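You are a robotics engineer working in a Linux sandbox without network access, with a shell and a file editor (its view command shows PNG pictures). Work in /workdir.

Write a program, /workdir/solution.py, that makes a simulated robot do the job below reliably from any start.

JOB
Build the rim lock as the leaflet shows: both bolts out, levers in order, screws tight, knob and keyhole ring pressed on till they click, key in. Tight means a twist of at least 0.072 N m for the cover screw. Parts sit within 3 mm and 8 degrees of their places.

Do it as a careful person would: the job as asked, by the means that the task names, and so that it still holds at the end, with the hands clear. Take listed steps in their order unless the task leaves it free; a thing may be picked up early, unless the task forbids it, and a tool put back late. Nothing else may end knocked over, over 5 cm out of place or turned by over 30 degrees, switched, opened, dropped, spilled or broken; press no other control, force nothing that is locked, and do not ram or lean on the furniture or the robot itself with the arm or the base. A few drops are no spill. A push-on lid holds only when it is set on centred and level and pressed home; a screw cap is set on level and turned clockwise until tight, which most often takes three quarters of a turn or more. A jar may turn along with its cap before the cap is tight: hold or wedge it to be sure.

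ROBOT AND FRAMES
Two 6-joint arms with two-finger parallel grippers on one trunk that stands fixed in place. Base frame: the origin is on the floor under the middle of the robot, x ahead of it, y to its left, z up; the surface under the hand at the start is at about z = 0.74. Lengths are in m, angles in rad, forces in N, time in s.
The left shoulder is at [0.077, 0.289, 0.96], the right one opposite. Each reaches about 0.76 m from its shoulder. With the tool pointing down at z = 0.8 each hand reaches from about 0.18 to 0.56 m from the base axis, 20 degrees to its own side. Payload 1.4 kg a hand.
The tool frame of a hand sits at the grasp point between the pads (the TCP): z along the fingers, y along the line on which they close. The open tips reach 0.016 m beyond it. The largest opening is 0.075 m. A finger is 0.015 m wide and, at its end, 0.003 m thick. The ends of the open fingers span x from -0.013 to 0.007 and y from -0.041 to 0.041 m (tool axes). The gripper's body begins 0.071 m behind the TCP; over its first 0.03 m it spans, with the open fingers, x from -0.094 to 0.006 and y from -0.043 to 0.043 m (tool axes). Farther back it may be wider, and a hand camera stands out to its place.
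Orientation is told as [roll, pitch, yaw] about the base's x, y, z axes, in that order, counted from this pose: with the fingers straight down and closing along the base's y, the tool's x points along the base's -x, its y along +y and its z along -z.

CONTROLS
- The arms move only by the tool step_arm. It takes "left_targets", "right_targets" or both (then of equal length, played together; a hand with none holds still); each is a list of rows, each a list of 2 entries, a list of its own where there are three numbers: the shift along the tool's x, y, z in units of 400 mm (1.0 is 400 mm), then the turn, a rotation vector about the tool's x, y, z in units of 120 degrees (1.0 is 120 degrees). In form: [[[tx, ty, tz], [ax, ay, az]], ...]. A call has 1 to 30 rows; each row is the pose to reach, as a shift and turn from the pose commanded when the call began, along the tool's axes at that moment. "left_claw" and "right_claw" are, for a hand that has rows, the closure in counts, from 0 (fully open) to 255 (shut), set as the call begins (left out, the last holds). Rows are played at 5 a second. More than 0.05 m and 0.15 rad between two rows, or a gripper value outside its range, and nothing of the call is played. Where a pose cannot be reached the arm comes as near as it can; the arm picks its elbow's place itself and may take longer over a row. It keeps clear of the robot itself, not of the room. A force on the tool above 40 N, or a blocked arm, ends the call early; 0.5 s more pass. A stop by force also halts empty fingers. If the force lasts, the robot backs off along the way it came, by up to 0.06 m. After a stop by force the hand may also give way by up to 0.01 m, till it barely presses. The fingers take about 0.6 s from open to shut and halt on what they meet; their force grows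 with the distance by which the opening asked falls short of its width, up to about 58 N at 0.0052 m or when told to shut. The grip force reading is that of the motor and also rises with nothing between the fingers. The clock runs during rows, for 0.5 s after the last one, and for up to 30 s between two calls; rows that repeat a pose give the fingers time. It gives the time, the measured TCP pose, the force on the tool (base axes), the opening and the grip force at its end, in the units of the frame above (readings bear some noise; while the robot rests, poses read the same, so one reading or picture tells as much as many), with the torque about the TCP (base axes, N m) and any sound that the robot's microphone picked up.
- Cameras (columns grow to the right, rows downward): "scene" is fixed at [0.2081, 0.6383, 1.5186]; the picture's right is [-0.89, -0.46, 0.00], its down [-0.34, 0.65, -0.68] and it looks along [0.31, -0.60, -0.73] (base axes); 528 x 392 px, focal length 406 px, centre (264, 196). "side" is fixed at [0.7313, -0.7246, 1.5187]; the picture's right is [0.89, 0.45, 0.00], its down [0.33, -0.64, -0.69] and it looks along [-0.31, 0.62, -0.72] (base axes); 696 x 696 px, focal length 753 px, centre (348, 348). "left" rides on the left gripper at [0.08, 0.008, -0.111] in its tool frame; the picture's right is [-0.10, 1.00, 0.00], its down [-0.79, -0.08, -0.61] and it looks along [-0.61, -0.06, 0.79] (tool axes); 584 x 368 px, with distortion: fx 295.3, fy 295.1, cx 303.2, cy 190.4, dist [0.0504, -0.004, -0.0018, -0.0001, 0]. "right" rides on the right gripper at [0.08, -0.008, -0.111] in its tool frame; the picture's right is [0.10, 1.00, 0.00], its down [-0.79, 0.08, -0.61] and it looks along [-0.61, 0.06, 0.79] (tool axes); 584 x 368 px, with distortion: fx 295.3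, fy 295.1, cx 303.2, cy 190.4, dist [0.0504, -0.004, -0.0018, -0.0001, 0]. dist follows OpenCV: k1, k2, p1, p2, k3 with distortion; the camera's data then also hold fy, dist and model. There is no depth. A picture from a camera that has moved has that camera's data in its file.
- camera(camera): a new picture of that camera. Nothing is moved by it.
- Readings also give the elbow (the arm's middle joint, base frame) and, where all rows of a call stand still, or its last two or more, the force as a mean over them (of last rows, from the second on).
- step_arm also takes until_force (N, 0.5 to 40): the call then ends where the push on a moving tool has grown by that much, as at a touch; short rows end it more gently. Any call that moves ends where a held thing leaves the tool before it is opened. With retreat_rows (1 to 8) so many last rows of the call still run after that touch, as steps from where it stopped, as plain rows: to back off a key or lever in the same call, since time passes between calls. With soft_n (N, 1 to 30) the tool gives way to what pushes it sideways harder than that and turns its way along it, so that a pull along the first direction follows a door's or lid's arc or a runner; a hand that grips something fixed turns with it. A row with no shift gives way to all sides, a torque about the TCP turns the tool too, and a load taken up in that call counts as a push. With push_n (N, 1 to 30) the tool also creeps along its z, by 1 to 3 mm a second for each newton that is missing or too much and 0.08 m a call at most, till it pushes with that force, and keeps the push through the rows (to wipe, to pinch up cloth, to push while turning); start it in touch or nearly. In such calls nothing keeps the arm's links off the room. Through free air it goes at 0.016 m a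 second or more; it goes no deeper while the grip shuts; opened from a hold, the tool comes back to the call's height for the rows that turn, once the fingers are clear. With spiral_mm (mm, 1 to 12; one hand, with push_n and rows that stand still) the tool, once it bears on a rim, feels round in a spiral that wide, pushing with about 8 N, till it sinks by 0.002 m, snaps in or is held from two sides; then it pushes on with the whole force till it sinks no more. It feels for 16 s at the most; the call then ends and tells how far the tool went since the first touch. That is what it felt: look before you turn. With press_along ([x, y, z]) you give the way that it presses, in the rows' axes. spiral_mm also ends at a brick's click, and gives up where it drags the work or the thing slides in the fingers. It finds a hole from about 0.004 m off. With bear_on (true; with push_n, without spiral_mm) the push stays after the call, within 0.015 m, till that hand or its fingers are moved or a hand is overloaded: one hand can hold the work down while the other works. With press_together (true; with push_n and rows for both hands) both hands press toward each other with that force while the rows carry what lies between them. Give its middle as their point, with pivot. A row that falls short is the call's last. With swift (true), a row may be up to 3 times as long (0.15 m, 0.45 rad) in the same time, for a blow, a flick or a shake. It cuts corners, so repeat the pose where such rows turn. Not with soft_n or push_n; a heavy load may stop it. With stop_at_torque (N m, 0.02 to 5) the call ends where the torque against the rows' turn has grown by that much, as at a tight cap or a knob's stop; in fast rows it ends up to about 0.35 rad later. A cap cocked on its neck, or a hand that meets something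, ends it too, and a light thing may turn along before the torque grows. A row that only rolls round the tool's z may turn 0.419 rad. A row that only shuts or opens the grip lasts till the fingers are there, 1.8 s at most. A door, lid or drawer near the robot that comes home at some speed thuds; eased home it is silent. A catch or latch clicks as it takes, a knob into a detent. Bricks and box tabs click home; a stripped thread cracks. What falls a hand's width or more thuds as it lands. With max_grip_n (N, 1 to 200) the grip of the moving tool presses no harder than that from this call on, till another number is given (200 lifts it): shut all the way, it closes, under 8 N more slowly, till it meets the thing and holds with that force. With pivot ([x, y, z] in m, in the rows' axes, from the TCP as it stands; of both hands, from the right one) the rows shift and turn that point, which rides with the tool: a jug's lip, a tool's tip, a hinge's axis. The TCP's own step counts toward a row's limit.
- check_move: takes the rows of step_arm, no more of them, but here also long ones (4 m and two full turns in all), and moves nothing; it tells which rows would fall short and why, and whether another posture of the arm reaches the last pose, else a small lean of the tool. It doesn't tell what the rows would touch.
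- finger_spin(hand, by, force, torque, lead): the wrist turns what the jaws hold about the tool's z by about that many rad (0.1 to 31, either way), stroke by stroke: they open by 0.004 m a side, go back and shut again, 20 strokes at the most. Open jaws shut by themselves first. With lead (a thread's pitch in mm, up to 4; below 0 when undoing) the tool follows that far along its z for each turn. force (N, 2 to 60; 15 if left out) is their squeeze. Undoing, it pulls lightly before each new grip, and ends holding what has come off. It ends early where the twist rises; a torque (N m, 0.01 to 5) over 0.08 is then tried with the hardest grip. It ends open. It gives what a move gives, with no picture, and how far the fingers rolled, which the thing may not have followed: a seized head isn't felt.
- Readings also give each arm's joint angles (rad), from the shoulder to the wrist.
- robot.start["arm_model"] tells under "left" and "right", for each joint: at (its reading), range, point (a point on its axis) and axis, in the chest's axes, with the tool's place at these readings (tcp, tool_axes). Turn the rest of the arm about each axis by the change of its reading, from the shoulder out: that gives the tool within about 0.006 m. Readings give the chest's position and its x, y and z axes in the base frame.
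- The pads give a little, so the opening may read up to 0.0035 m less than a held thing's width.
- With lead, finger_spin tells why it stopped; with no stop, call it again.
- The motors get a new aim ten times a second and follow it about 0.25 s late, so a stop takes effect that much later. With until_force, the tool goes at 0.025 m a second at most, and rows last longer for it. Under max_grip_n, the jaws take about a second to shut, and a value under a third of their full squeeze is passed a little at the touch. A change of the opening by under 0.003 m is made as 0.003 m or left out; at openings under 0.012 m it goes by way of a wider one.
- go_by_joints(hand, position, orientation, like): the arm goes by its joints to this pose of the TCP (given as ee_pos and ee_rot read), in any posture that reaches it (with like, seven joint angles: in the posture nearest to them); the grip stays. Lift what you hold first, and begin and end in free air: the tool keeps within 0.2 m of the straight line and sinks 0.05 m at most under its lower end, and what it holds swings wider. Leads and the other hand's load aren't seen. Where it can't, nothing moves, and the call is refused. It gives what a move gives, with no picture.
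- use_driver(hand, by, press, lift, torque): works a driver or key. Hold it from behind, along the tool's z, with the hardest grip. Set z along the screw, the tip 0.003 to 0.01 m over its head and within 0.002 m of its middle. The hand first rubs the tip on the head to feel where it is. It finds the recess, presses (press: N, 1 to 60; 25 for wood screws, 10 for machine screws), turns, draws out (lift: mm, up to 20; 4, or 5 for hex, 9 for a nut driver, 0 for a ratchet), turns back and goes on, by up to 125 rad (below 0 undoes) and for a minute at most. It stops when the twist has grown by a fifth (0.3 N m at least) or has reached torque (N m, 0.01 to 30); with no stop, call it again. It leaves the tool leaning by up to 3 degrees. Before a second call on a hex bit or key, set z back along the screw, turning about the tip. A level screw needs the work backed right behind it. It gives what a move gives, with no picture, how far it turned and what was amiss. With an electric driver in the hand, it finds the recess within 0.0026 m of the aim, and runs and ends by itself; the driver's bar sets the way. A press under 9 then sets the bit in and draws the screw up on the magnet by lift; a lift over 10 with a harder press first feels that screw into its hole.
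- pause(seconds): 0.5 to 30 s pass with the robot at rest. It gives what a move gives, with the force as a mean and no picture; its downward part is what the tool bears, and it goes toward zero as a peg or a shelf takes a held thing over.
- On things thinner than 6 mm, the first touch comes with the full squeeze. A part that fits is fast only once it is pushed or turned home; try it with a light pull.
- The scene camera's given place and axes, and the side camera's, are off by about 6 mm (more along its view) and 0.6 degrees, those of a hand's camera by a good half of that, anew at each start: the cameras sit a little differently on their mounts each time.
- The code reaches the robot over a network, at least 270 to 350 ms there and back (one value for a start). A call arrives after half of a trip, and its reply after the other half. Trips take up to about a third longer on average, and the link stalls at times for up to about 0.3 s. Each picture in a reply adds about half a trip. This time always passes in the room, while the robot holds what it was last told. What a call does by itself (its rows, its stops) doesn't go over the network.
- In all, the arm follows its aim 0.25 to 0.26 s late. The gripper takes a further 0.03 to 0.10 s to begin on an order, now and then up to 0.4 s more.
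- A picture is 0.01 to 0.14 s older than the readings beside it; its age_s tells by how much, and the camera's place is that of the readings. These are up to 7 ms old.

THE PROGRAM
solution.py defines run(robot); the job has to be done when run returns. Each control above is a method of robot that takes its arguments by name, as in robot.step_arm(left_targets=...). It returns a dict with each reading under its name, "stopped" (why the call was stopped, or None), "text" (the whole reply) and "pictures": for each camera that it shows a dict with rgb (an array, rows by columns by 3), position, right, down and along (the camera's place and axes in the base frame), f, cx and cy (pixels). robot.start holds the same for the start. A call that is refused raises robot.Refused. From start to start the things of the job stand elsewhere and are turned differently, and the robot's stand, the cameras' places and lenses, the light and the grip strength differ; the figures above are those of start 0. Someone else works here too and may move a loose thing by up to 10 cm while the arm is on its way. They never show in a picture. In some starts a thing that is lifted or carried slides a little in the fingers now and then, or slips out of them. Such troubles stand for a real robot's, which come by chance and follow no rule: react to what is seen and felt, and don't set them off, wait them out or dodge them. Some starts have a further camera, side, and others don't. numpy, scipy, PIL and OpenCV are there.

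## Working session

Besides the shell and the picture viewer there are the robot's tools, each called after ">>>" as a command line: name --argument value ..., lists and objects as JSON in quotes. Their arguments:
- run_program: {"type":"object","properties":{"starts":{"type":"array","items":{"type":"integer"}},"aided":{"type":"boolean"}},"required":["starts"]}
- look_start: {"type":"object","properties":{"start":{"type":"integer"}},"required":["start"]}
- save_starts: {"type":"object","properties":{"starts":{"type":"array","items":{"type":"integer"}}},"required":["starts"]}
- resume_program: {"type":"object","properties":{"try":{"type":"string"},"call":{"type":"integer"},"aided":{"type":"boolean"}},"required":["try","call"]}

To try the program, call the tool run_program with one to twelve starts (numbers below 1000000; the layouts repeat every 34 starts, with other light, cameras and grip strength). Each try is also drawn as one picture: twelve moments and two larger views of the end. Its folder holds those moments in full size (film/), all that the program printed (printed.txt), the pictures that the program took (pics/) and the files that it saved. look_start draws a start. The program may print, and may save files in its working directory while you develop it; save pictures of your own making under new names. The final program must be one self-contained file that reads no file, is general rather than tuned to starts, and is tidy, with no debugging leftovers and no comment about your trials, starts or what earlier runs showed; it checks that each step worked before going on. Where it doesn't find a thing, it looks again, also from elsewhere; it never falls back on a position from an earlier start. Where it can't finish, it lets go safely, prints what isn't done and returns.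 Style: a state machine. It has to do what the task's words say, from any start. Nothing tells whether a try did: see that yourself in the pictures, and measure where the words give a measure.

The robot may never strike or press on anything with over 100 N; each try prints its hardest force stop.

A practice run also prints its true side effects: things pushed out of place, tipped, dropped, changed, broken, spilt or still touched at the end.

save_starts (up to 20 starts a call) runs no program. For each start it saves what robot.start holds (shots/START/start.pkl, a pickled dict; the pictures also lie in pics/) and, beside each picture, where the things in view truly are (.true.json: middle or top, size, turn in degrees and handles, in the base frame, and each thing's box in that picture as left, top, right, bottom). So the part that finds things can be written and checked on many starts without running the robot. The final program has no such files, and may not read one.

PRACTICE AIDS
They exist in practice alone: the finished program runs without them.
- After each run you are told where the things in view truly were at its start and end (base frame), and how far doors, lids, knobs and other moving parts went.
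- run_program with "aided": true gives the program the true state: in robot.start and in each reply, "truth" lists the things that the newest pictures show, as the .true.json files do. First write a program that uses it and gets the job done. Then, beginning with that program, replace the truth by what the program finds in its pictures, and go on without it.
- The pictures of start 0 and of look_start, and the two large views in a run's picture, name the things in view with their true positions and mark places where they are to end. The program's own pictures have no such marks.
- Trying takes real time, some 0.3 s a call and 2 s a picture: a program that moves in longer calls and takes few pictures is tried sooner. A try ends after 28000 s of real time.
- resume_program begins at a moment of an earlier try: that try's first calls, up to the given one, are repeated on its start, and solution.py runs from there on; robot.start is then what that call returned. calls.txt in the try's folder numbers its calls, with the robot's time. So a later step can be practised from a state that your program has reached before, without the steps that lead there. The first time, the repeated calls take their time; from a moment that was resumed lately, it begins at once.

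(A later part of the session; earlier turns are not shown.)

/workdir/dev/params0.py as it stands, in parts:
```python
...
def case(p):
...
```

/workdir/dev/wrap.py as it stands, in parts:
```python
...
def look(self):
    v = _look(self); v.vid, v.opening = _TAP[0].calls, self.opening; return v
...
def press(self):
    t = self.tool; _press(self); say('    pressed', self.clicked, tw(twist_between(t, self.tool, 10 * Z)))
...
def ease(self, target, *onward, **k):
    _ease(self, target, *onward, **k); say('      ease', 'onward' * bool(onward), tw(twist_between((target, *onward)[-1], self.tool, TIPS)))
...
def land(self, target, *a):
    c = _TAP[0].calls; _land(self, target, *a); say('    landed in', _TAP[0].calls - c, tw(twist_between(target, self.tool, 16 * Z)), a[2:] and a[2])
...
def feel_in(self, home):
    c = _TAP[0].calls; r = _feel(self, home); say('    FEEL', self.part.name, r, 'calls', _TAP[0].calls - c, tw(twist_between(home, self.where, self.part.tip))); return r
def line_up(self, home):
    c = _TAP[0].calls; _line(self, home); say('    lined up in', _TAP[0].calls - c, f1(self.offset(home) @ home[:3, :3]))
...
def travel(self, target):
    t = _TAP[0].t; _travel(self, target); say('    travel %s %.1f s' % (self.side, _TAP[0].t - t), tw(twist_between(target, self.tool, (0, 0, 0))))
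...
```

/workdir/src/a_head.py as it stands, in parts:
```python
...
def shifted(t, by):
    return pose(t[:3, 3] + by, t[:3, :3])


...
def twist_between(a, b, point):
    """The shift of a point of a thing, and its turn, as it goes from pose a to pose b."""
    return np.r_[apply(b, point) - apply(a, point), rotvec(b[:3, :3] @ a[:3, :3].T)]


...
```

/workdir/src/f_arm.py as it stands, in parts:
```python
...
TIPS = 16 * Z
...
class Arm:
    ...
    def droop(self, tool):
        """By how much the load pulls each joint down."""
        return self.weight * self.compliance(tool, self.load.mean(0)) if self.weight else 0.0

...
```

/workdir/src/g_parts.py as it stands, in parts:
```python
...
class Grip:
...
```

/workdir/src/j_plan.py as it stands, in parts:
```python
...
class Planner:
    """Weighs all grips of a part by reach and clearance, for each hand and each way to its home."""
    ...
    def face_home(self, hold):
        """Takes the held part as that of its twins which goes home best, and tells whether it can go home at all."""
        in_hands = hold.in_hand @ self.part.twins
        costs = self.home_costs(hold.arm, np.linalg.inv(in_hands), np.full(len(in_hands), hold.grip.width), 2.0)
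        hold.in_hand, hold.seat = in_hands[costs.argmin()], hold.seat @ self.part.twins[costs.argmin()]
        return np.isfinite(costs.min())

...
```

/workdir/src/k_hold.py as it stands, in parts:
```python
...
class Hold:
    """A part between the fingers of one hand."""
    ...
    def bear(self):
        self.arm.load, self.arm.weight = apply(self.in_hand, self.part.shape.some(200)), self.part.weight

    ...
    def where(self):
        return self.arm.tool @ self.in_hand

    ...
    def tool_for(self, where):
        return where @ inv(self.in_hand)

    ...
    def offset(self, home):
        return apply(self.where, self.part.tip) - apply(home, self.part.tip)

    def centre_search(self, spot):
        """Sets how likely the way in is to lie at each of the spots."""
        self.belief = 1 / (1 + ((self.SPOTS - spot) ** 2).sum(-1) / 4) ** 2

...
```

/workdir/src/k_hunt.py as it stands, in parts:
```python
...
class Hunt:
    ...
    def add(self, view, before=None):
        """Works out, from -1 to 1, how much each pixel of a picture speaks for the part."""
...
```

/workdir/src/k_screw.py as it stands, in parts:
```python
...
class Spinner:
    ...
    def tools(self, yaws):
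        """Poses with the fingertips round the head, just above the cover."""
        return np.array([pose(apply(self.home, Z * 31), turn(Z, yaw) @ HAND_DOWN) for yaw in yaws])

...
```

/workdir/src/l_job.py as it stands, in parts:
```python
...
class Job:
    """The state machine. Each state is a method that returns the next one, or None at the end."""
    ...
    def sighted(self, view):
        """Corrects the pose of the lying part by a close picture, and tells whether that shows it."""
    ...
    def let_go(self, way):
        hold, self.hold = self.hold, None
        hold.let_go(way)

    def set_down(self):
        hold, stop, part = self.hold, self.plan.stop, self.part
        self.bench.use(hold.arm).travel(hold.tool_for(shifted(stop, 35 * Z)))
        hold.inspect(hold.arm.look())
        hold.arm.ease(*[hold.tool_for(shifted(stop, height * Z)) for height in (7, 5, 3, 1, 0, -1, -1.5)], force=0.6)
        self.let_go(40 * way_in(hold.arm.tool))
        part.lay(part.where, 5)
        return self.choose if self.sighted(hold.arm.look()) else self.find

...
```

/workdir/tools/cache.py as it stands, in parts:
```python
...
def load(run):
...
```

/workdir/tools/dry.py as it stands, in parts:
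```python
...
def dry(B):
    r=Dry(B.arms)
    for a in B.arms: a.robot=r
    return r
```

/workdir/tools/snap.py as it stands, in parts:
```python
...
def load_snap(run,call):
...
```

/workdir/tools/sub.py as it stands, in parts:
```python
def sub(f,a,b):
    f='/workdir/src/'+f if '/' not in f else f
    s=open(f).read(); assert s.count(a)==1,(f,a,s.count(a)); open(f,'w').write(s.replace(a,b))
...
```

```bash
cd /workdir && cat dev/wrap.py dev/x8.py tools/mk.py tools/dry.py tools/snap.py
```

```text
# ================================================================ development wrapper
import zlib, pickle, time, io, os, traceback
VERBOSE = False
class Tap:
    def __init__(s, robot, calls=0): s.r, s.start, s.calls, s.t, s.last = robot, robot.start, calls, 0.0, None
    def __getattr__(s, name):
        def call(**kw):
            out = getattr(s.r, name)(**kw); s.calls += 1; s.t = out.get('time', s.t); s.last = out
            odd = [l for l in out.get('text', '').split('\n') if l and not l.startswith(('left_', 'right_', 'chest', 'time', 'stops so far', 'left joints allow', 'right joints allow'))]
            if odd and name != 'camera': say('   <%s %s> %s' % (name, {k: v for k, v in kw.items() if 'targets' not in k and k != 'press_along'}, ' | '.join(odd)[:500]), {k: out[k] for k in out if 'sound' in k})
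            return out
        return call
_LOG = open('log.txt', 'w'); _EV = open('events.pkl', 'wb'); _TAP = [None]; _JOB = [None]; _N = [0]
def say(*a):
    t = _TAP[0]; print('%4d %6.1f' % (t.calls, t.t), *a, file=_LOG, flush=True)
def f1(v): return '[' + ' '.join('%.1f' % x for x in v) + ']'
def tw(t): return f1(t[:3]) + f1(np.degrees(t[3:]))
def _name(shape): return next((k for k, v in globals().items() if v is shape), None)
def _rec(v): return dict(vid=v.vid, origin=getattr(v, 'origin', None), picture=dict(v.picture, rgb=None), camera=v.camera, side=v.arm.side, opening=v.opening, mount=v.arm.mount, reading=v.reading)
def _vid(v):
    pickle.dump(('view', _rec(v)), _EV); return v.vid
_look = Arm.look
def look(self):
    v = _look(self); v.vid, v.opening = _TAP[0].calls, self.opening; return v
Arm.look = look
_scene = lambda d: {t.name: w for t, w in d.items()}
_add, _examine, _convincing, _suspects = Hunt.add, Hunt.examine, Hunt.convincing, Hunt.suspects
def add(self, view, before=None):
    pickle.dump(('add', self.part.name, _vid(view), before and _vid(before), before and _scene(before.scene), {t.name: t.where for t in self.bench.things}, _TAP[0].calls), _EV); _EV.flush()
    return _add(self, view, before)
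def examine(self, spot):
    say('   EXAMINE', f1(spot)); self.fits = []; r = _examine(self, spot)
    pickle.dump(('examine', self.part.name, [v.vid for v in self.views], spot, self.part.where, self.fits, _TAP[0].calls), _EV); _EV.flush()
    say('   fits', ' '.join('%.2f' % s for s, _ in self.fits), 'views', [v.vid for v in self.views], '->', r, r and (f1(self.part.middle), 'tumbled' * self.part.tumbled, 'up', np.round(self.part.where[2, :3], 2))); return r
_hfit = Hunt.fit
def hfit(self, views, guess):
    r = _hfit(self, views, guess); self.fits.append(r); return r
def convincing(self, score, agreement):
    say('   CONVINCING', self.part.name, 'score %.2f agreement %.2f' % (score, agreement)); return _convincing(self, score, agreement)
def suspects(self, last):
    r = _suspects(self, last); say('   suspects', *[f1(s[:2]) for s in r[:6]], 'last', f1(last)); return r
Hunt.add, Hunt.examine, Hunt.convincing, Hunt.suspects, Hunt.fit = add, examine, convincing, suspects, hfit
_step = Job.step
def step(self, state):
    def traced():
        try: return state()
        except Exception as e:
            say('SETBACK', state.__name__, self.part and self.part.name, repr(e) if isinstance(e, Setback) else traceback.format_exc()); raise
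    traced.__name__ = state.__name__
    return _step(self, traced)
Job.step = step
_press = Arm.press
def press(self):
    t = self.tool; _press(self); say('    pressed', self.clicked, tw(twist_between(t, self.tool, 10 * Z)))
Arm.press = press
_tp = Arm.try_play
def try_play(self, aims, **k):
    r = _tp(self, aims, **k); F = np.array(self.reply[self.side + '_wrist_force'])
    if np.linalg.norm(F) > 12: say('      force', f1(F))
    return r
Arm.try_play = try_play
def _fit(kind, views, shape, others, guess, found, score):
    ids = [_vid(v) for v in views]
    pickle.dump(('fit', kind, ids, _name(shape), [(_name(s), w) for s, w in others], guess, found, score, _TAP[0].calls), _EV); _EV.flush()
    say('   %s v%s %s score %.2f moved %s' % (kind, ids, _name(shape), score, tw(twist_between(guess, found, shape.centre))))
_track = track
def track(match, guess, *a):
    s, f = _track(match, guess, *a); _fit('track', match.views, match.shape, match.others, guess, f, s); return s, f
_ease = Arm.ease
def ease(self, target, *onward, **k):
    _ease(self, target, *onward, **k); say('      ease', 'onward' * bool(onward), tw(twist_between((target, *onward)[-1], self.tool, TIPS)))
Arm.ease = ease
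_land = Arm.land
def land(self, target, *a):
    c = _TAP[0].calls; _land(self, target, *a); say('    landed in', _TAP[0].calls - c, tw(twist_between(target, self.tool, 16 * Z)), a[2:] and a[2])
Arm.land = land
_tap, _push, _feel, _line = Hold.tap, Hold.push, Hold.feel_in, Hold.line_up
def tap(self, home, spot, rim, swing):
    r = _tap(self, home, spot, rim, swing); say('     tap', f1(spot), 'rim %.1f swing %.1f' % (rim, swing), '->', f1(r)); return r
def push(self, home, start):
    r = _push(self, home, start); say('     push ->', f1(r)); return r
def feel_in(self, home):
    c = _TAP[0].calls; r = _feel(self, home); say('    FEEL', self.part.name, r, 'calls', _TAP[0].calls - c, tw(twist_between(home, self.where, self.part.tip))); return r
def line_up(self, home):
    c = _TAP[0].calls; _line(self, home); say('    lined up in', _TAP[0].calls - c, f1(self.offset(home) @ home[:3, :3]))
Hold.tap, Hold.push, Hold.feel_in, Hold.line_up = tap, push, feel_in, line_up
_travel = Arm.travel
def travel(self, target):
    t = _TAP[0].t; _travel(self, target); say('    travel %s %.1f s' % (self.side, _TAP[0].t - t), tw(twist_between(target, self.tool, (0, 0, 0))))
Arm.travel = travel
_so = Arm.set_opening
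def set_opening(self, width, *a):
    t = self.tool; _so(self, width, *a); say('    opening %s %.1f -> %.1f' % (self.side, width, self.opening), 'tool went', f1((self.tool - t)[:3, 3]))
Arm.set_opening = set_opening
KEEP = ('where', 'tumbled', 'fitted', 'dismissed', 'failed_grips', 'fast')
def snapshot(job, state):
    b = job.bench; things = b.things
    d = dict(start=dict(_TAP[0].start), state=state.__name__, part=job.part and job.part.name, calls=_TAP[0].calls,
             arms=[{k: v for k, v in vars(a).items() if k not in ('robot', 'linkage', 'reply', 'ground')} for a in b.arms],
             things={t.name: {k: getattr(t, k) for k in KEEP if hasattr(t, k)} for t in things},
             bench={k: v for k, v in vars(b).items() if k in ('rounds',)}, clutter=b.clutter and vars(b.clutter))
    if d['clutter'] and not os.path.exists('clutter.pkl'): pickle.dump({k: v if k == 'low' else np.clip(v, 0, 40).astype(np.int8) for k, v in d['clutter'].items()}, open('clutter.pkl', 'wb'))
    d['clutter'] = bool(d['clutter']); d['job'] = dict(last_seen=job.last_seen, setbacks=job.setbacks)
    d['refs'] = {k: [dict(_rec(v), scene=_scene(v.scene)) for v in getattr(b, k)] for k in ('bench_views', 'lock_views')}
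    d['start']['pictures'] = {k: dict(p, rgb=None) for k, p in d['start']['pictures'].items()}
    grip = lambda g: g and vars(g); side = lambda a: a and b.arms.index(a)
    if job.plan: p = job.plan; d['plan'] = (p.cost, side(p.arm), grip(p.grip), p.stop, side(p.taker), grip(p.taker_grip), p.drag)
    if job.hold: h = job.hold; d['hold'] = (side(h.arm), grip(h.grip), {k: v for k, v in vars(h).items() if k not in ('bench', 'arm', 'part', 'grip')})
    os.makedirs('snap', exist_ok=True); pickle.dump(d, open('snap/%d.pkl' % d['calls'], 'wb'))
def restore(d, tap):
    tap.start, tap.calls = d['start'], d['calls']; job = Job(tap); b = job.bench
    for a, v in zip(b.arms, d['arms']): vars(a).update(v)
    for t in b.things: vars(t).update(d["things"].get(t.name, {}))
    vars(b).update(d['bench'])
    if d['clutter']: b.clutter = Clutter.__new__(Clutter); vars(b.clutter).update(d['clutter'])
    for a in b.arms:
        if b.clutter: a.ground = b
    vars(job).update(d.get('job', {}))
    for k, recs in d.get('refs', {}).items():
        for r in recs:
            v = View(dict(r['picture'], rgb=cv2.imdecode(r['jpg'], 1)), r['camera']); v.arm = next(a for a in b.arms if a.side == r['side'])
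            v.vid, v.origin, v.opening, v.reading, v.shapes = r['vid'], r['origin'], r['opening'], r['reading'], hand_shapes(r['opening'])
            v.hand = [(s, inv(v.arm.mount) @ w) for s, w in v.shapes]; v.scene = {t: r["scene"].get(t.name) for t in b.things}; getattr(b, k).append(v)
    b.views = list(b.bench_views)
    job.part = d['part'] and b.named[d['part']]
    grip = lambda g: g and Grip(**{'slack': 8.0, **g}); arm = lambda k: None if k is None else b.arms[k]
    if 'plan' in d: p = d['plan']; job.plan = Plan(p[0], arm(p[1]), grip(p[2]), p[3], arm(p[4]), grip(p[5]), *p[6:])
    if 'hold' in d:
        h = job.hold = Hold.__new__(Hold); h.bench, h.arm, h.part, h.grip = b, arm(d['hold'][0]), job.part, grip(d['hold'][1]); vars(h).update(d['hold'][2])
    return job, getattr(job, d['state'])
def run(robot):
    tap = _TAP[0] = Tap(robot); Tap.Refused = robot.Refused; t0 = time.time()
    if RESUME: job, state = restore(pickle.loads(zlib.decompress(__import__('base64').b85decode(RESUME))), tap)
    else: job = Job(tap); state = job.survey
    _JOB[0] = job
    if START_STATE: state = getattr(job, START_STATE)
    while state:
        snapshot(job, state); name = state.__name__
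        if STOP(job, name): break
        say('==', name, job.part and job.part.name, '(real %.0f s, cpu %.0f s)' % (time.time() - t0, time.process_time()))
        try:
            state = job.step(state) if hasattr(job, 'step') else state()
        except Exception as e:
            say(traceback.format_exc()); print('EXC', name, job.part and job.part.name, repr(e)); break
        if name == 'choose' and job.plan and job.plan.arm:
            p = job.plan; tilt = lambda T: '%.0f°' % np.degrees(np.arccos(-T[2, 2]))
            say('   plan', p.arm.side, 'cost %.1f' % p.cost, 'width', p.grip.width, 'at', f1(job.part.middle), 'tilt', tilt(job.part.where @ p.grip.tool), 'drag ' + f1(p.drag) if p.drag is not None else 'handover' if p.taker else 'relay to ' + f1(p.stop[:3, 3]) if p.stop is not None else 'direct')
    print('calls', tap.calls, 'sim %.0f' % tap.t, 'real %.0f' % (time.time() - t0), 'fitted', sum(p.fitted for p in job.bench.parts))

def run(robot):
    tap = _TAP[0] = Tap(robot); Tap.Refused = robot.Refused
    job = _JOB[0] = Job(tap); rng = np.random.default_rng(0); data = []
    for arm in job.bench.arms: arm.park()
    A = np.array([8, 12, -11, 16, 12, 14]) / 1000
    fast = np.array([1, -.85, .7, -.55, .4, -.25, .1, 0]) * 1.3
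    arm = job.bench.arms[1]; s = arm.sign
    p, tilt, roll = (500, s * 20, 850), 30, 0
    out = heading(np.array(p) - arm.linkage.base)
    T = pose(p, turn(Z, out) @ turn(Y, -tilt) @ HAND_DOWN @ turn(Z, roll))
    arm.travel(T); q0 = arm.linkage.joints(arm.aim)
    def note(name): data.append((name, arm.aim, arm.linkage.joints(arm.aim), np.array(arm.reply['left_ee_pos']) * 1000, np.array(arm.reply['left_ee_rot']), np.array(arm.reply['left_joint angles']), arm.linkage.joints(arm.reading), arm.reply['left_wrist_force'], arm.reply['left_ft_torque']))
    for n in range(10):
        arm.try_play(list(arm.linkage.tool(q0 + np.r_[rng.normal(size=(1, 6)), fast[:, None] * np.ones(6)] * A))); note('same')
    for n in [*range(24), *range(24, 0, -1)]:
        arm.try_play([arm.linkage.tool(q0 + np.array([n / 1000, 0, 0, 0, 0, 0]))]); note('j1')
    for n in range(24):
        arm.try_play([shifted(arm.linkage.tool(q0), -n * Z)]); note('down')
    for n in range(6):
        arm.try_play([arm.aim]); note('still')
    arm.park()
    pickle.dump(data, open('fric.pkl', 'wb'))
#!/usr/bin/env python3
"""mk.py [--resume RUN CALL] [--stop EXPR] [--state NAME] [--extra FILE] [--final]: builds solution.py"""
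import argparse,glob,pickle,zlib,base64,cv2,os
from picfile import picfile
p=argparse.ArgumentParser(); p.add_argument('--resume',nargs=2); p.add_argument('--stop',default='False'); p.add_argument('--state'); p.add_argument('--extra'); p.add_argument('--final',action='store_true'); a=p.parse_args()
s=''.join(open(f).read() for f in sorted(glob.glob('/workdir/src/*.py')))
if not a.final:
    s=s.replace('\ndef run(robot):','\ndef final_run(robot):')+open('/workdir/dev/wrap.py').read(); blob=None
    if a.resume:
        run=a.resume[0]; d=pickle.load(open('/workdir/runs/%s/snap/%s.pkl'%tuple(a.resume),'rb'))
        if d['clutter'] is True: d['clutter']=__import__('oldclutter').upgrade(pickle.load(open(f'/workdir/runs/{run}/clutter.pkl','rb')))
        for recs in d.get('refs',{}).values():
            for r in recs:
                r['origin']=r['origin'] or run
                r['jpg']=cv2.imencode('.jpg',cv2.imread(picfile(r['origin'],r['vid']))[:,:,::-1].copy(),[cv2.IMWRITE_JPEG_QUALITY,95,cv2.IMWRITE_JPEG_SAMPLING_FACTOR,cv2.IMWRITE_JPEG_SAMPLING_FACTOR_444])[1]
        blob=base64.b85encode(zlib.compress(pickle.dumps(d)))
    s+='RESUME = %r\nSTART_STATE = %r\nSTOP = lambda job, state: %s\n'%(blob,a.state,a.stop)
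    if a.extra: s+=open(a.extra).read()
compile(s,'solution.py','exec'); open('/workdir/solution.py','w').write(s); print(len(s))
"""A kinematic stand-in for the robot, to catch coding slips in the moves."""
from snap import *
class Dry:
    def __init__(s,arms): s.arms={a.side:a for a in arms}; s.P={a.side:a.aim.copy() for a in arms}; s.op={a.side:a.opening/1000 for a in arms}; s.trace=[]
    def reply(s):
        r=dict(stopped=None,text='')
        for k,T in s.P.items(): r[k+'_ee_pos']=T[:3,3]/1000; r[k+'_ee_rot']=Rotation.from_matrix(T[:3,:3]@HAND_DOWN).as_euler('xyz'); r[k+'_opening']=s.op[k]
        return r
    def step_arm(s,**kw):
        for k in s.P:
            if k+'_targets' in kw:
                T0=s.P[k]; assert len(kw[k+'_targets'])<=30
                for t,a in kw[k+'_targets']:
                    T=T0@pose(np.array(t)*400,rot(np.radians(np.array(a)*120))); assert np.linalg.norm((T-s.P[k])[:3,3])<50 and angle_between(T,s.P[k])<8.6; s.P[k]=T; s.trace.append(T)
            if k+'_claw' in kw: s.op[k]=.075*(1-kw[k+'_claw']/255)
        return s.reply()
    def go_by_joints(s,**kw): return s.reply()
def dry(B):
    r=Dry(B.arms)
    for a in B.arms: a.robot=r
    return r
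from layouts import *
def load_snap(run,call):
    d=pickle.load(open(f'/workdir/runs/{run}/snap/{call}.pkl','rb')); r=R(); r.start=d['start']; job=Job(r); b=job.bench
    for a,v in zip(b.arms,d['arms']): vars(a).update(v)
    for t in b.things: vars(t).update(d["things"].get(t.name,{}))
    if d['clutter'] is True: d['clutter']=__import__('oldclutter').upgrade(pickle.load(open(f'/workdir/runs/{run}/clutter.pkl','rb')))
    if d['clutter']: b.clutter=Clutter.__new__(Clutter); vars(b.clutter).update(d['clutter'])
    for a in b.arms:
        if b.clutter: a.ground=b
    job.d=d; return job
def why(B,p):
    P=Planner(B,p)
    for arm in B.arms:
        T=p.where@P.tools; rise=30*way_in(T); ok=np.isfinite(P.own); n0=ok.sum(); l0=arm.leeway(T); l1=arm.leeway(moved(T,rise))
        ok0=ok&(l0>2); ok&=np.isfinite(P.reach_costs(arm,T,rise)); pts=hand_at(T,P.widths+P.slacks)
        ok2=ok&((pts[...,2]-MARGIN).min(1)>TABLE-.5); ok3=ok2&(B.clutter.leaflet_gap(pts)>MARGIN).all(1)&(platform_gap(pts)>25).all(1); c=P.pick_costs(arm,p.where)
        print(' ',p.name,p.middle.round(),arm.side,'own',n0,'reach',ok0.sum(),ok.sum(),'table',ok2.sum(),'leaflet',ok3.sum(),'free',np.isfinite(c).sum(),'home',np.isfinite(P.home[arm]).sum(),'best leeway %.1f'%np.where(np.isfinite(P.own),l0,-9).max())
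```

```bash
cd /workdir && ls runs | tail -22; for r in runs/039*; do echo $r; ls $r/snap | sort -n | tr '\n' ' '; echo; done | head -30; grep -n "==" runs/039*/log.txt | head -20
```

```text
035_start21
035_start23
035_start28
035_start30
036_start102
036_start103
036_start104
036_start105
036_start106
036_start107
036_start108
036_start109
036_start110
036_start111
036_start112
036_start113
037_start102
037_start113
038_start102
038_start105
038_start113
039_start105
runs/039_start105
ls: cannot access 'runs/039_start105/snap': No such file or directory
```

```bash
cd /workdir && grep "==" runs/036_start113/log.txt | head -20; cat > /tmp/d.py <<'E'
import sys; sys.path.insert(0,'/workdir/tools')
from dry import *
import glob,os
run='036_start113'
calls=sorted(int(os.path.basename(f)[:-4]) for f in glob.glob(f'/workdir/runs/{run}/snap/*.pkl'))
seen=set()
for c in calls:
    d=pickle.load(open(f'/workdir/runs/{run}/snap/{c}.pkl','rb'))
    if d['state']!='fit' or d['part'] in seen: continue
    seen.add(d['part'])
    job=load_snap(run,c); B=job.bench; r=dry(B)
    arm=B.arms[d['hold'][0]]; part=B.named[d['part']]
    for a in B.arms:
        if not hasattr(a,'weight'): a.weight=0.0
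    h=Hold.__new__(Hold); h.bench,h.arm,h.part,h.grip=B,arm,part,Grip(**d['hold'][1]); vars(h).update({k:v for k,v in d['hold'][2].items() if k in('in_hand','seat')})
    h.centre_search((0,0)); h.bear()
    home=B.case.where@part.home
    Planner(B,part).face_home(h)
    arm.travel(h.tool_for(shifted(home,Z*(part.entry+18))))
    arm.ease(h.tool_for(shifted(home,Z*(part.entry+7))))
    print(part.name,'after ease',h.offset(home).round(1),'droop',(arm.droop(arm.tool)*1000).round(1))
    ok=h.feel_in(home); print('  feel',ok,h.offset(home).round(1),len(r.trace))
    if part.slides: h.line_up(home); print('  lined',h.offset(home).round(1))
    h.let_go(Z*30)
    T=shifted(arm.tool,-10*Z); arm.land(T,Z,12); print('  land',twist_between(T,arm.tool,TIPS).round(1))
    arm.press(); 
E
OMP_NUM_THREADS=1 timeout 500 python3 /tmp/d.py
```

```text
   0    0.0 == survey None (real 1 s, cpu 2 s)
 108  279.4 == next_part None (real 1840 s, cpu 211 s)
 108  279.4 == examine deadbolt (real 1840 s, cpu 211 s)
 108  279.4 == choose deadbolt (real 1840 s, cpu 211 s)
 108  279.4 == pick deadbolt (real 1840 s, cpu 212 s)
 127  320.1 == fit deadbolt (real 1875 s, cpu 212 s)
 147  367.1 == fasten deadbolt (real 1926 s, cpu 214 s)
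 147  367.1 == check deadbolt (real 1926 s, cpu 214 s)
 155  388.5 == accept deadbolt (real 1944 s, cpu 215 s)
 155  388.5 == next_part deadbolt (real 1944 s, cpu 215 s)
 155  388.5 == examine red lever (real 1944 s, cpu 215 s)
 155  388.5 == choose red lever (real 1944 s, cpu 215 s)
 155  388.5 == pick red lever (real 1944 s, cpu 215 s)
 175  436.6 == fit red lever (real 1994 s, cpu 216 s)
 273  653.8 == recover red lever (real 2376 s, cpu 220 s)
 274  655.9 == put_back red lever (real 2379 s, cpu 220 s)
 274  655.9 == set_down red lever (real 2380 s, cpu 220 s)
 285  677.5 == choose red lever (real 2410 s, cpu 221 s)
 285  677.5 == pick red lever (real 2410 s, cpu 221 s)
 296  708.1 == recover red lever (real 2435 s, cpu 221 s)Traceback (most recent call last):
  File "/tmp/d.py", line 19, in <module>
    arm.travel(h.tool_for(shifted(home,Z*(part.entry+18))))
    ~~~~~~~~~~^^^^^^^^^^^^^^^^^^^^^^^^^^^^^^^^^^^^^^^^^^^^^
  File "/workdir/src/f_arm.py", line 257, in travel
    self.follow(self.linkage.tool(np.array([*up[1:], *across, *down]) - self.droop(target)))
                                                                        ~~~~~~~~~~^^^^^^^^
TypeError: 'numpy.ndarray' object is not callable
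```

```bash
cd /workdir && sed -i "s/        if not hasattr(a,'weight'): a.weight=0.0/        vars(a).pop('droop',None); vars(a).pop('lag',None); a.weight=0.0/" /tmp/d.py && OMP_NUM_THREADS=1 timeout 500 python3 /tmp/d.py
```

```text
deadbolt after ease [ 2.8  2.5 30.1] droop [ 0.   7.4  4.3  4.  -9.8  0. ]
  feel True [9.7 5.2 1.3] 139
  lined [12.1  1.4 -3.3]Traceback (most recent call last):
  File "/tmp/d.py", line 24, in <module>
    h.let_go(Z*30)
    ~~~~~~~~^^^^^^
  File "/workdir/src/k_hold.py", line 130, in let_go
    arm.move(shifted(arm.tool, way), 8.0)
    ~~~~~~~~^^^^^^^^^^^^^^^^^^^^^^^^^^^^^
  File "/workdir/src/f_arm.py", line 171, in move
    self.follow(self.aims_for(glide(self.tool, target, stride, True), force))
                ~~~~~~~~~~~~~^^^^^^^^^^^^^^^^^^^^^^^^^^^^^^^^^^^^^^^^^^^^^^^
  File "/workdir/src/f_arm.py", line 167, in aims_for
    leads = lags - self.droop(tools[-1]) + np.outer(forces, self.compliance(tools[-1], point))
            ~~~~~^~~~~~~~~~~~~~~~~~~~~~~
TypeError: unsupported operand type(s) for -: 'list' and 'float'
```

```bash
cd /workdir && python3 - <<'E'
import sys; sys.path.insert(0,'tools')
from sub import *
sub('f_arm.py','leads = lags - self.droop(tools[-1])','leads = np.array(lags) - self.droop(tools[-1])')
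E
cat tools/sub.py; OMP_NUM_THREADS=1 timeout 500 python3 /tmp/d.py
```

```text
def sub(f,a,b):
    f='/workdir/src/'+f if '/' not in f else f
    s=open(f).read(); assert s.count(a)==1,(f,a,s.count(a)); open(f,'w').write(s.replace(a,b))
def cut(f,start,end,new):
    """replaces from `start` up to (not including) `end`"""
    f='/workdir/src/'+f if '/' not in f else f
    s=open(f).read(); assert s.count(start)==1,(f,start,s.count(start)); i=s.index(start); j=s.index(end,i+1) if end else len(s); open(f,'w').write(s[:i]+new+s[j:])
deadbolt after ease [ 2.8  2.5 30.1] droop [ 0.   7.4  4.3  4.  -9.8  0. ]
  feel True [9.7 5.2 1.3] 139
  lined [12.1  1.4 -3.3]
  land [-0.4 -0.1 -0.6 -0.   0.  -0. ]
red lever after ease [ 1.3 -1.5 25.6] droop [0.  2.8 1.7 3.8 2.3 0. ]
  feel True [-2.6  5.6 -2.8] 61
  land [-0.1  0.1 -0.8  0.   0.  -0. ]
yellow lever after ease [ 0.4 -0.2 21. ] droop [ 0.   2.   1.1 -0.5  1.2  0. ]
  feel True [-0.6  0.6  0.2] 57
  land [-0.3 -0.1 -0.6 -0.   0.  -0. ]
green lever after ease [ 0.3 -0.4 18.1] droop [ 0.   2.   1.  -1.2  2.1  0. ]
  feel True [-0.8  1.2 -1.3] 76
  land [-0.3 -0.1 -0.6 -0.   0.   0. ]
blue lever after ease [ 0.7  0.3 14.9] droop [ 0.   2.   1.2  0.9 -1.4 -0. ]
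  feel True [-1.2 -0.8 -1.2] 64
  land [-0.3 -0.1 -0.6 -0.   0.  -0. ]
white lever after ease [ 0.6  0.  11.9] droop [0.  2.  1.1 0.1 0.4 0. ]
  feel True [ 0.2  0.4 -1.1] 51
  land [-0.3 -0.1 -0.6 -0.   0.  -0. ]
latch after ease [ 1.5  1.7 29.6] droop [  0.    4.7   2.6   1.8 -10.    0. ]
  feel True [-0.9 -1.5 -0.6] 112
  lined [-1.5  1.1 -2.7]
  land [-0.3 -0.1 -0.7 -0.   0.  -0. ]
follower after ease [-0.3  0.  16.5] droop [ 0.   1.   0.5 -1.1 -0.8 -0. ]
  feel True [ 0.2 -1.5 -2.2] 70
  land [-0.3 -0.  -0.7 -0.   0.   0. ]
spring after ease [ 0.2 -0.1 20. ] droop [ 0.   1.1  0.6  0.2 -0.1  0. ]
  feel True [-3.9 -2.3 -0.7] 61
  land [-0.3 -0.1 -0.7 -0.   0.  -0. ]
cover after ease [ 5.4  3.6 18.9] droop [  0.   14.6   8.8   5.4 -12.7   3.6]
  feel False [ 5.3  3.7 13.1] 137
  land [-0.3 -0.1 -0.7 -0.   0.  -0. ]
first screw after ease [ 0.1  0.3 21.6] droop [ 0.   0.8  0.4 -0.6 -2.8 -0. ]
  feel True [-2.2 -3.2  2.9] 100
  land [-0.6  0.1 -0.9  0.   0.  -0. ]
```

```bash
cd /workdir && python3 - <<'E'
import sys; sys.path.insert(0,'tools')
from sub import *
sub('l_job.py','return self.choose if self.sighted(hold.arm.look()) else self.find','return self.choose if not part.tumbled and self.sighted(hold.arm.look()) else self.find')
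E
cat > dev/x9.py <<'E'

def screw_down(self):
    self.part.fast = True; return self.check
Job.screw_down = screw_down
E
python3 tools/mk.py --extra dev/x9.py --stop "_TAP[0].t > 3300"
```

```text
144745
```

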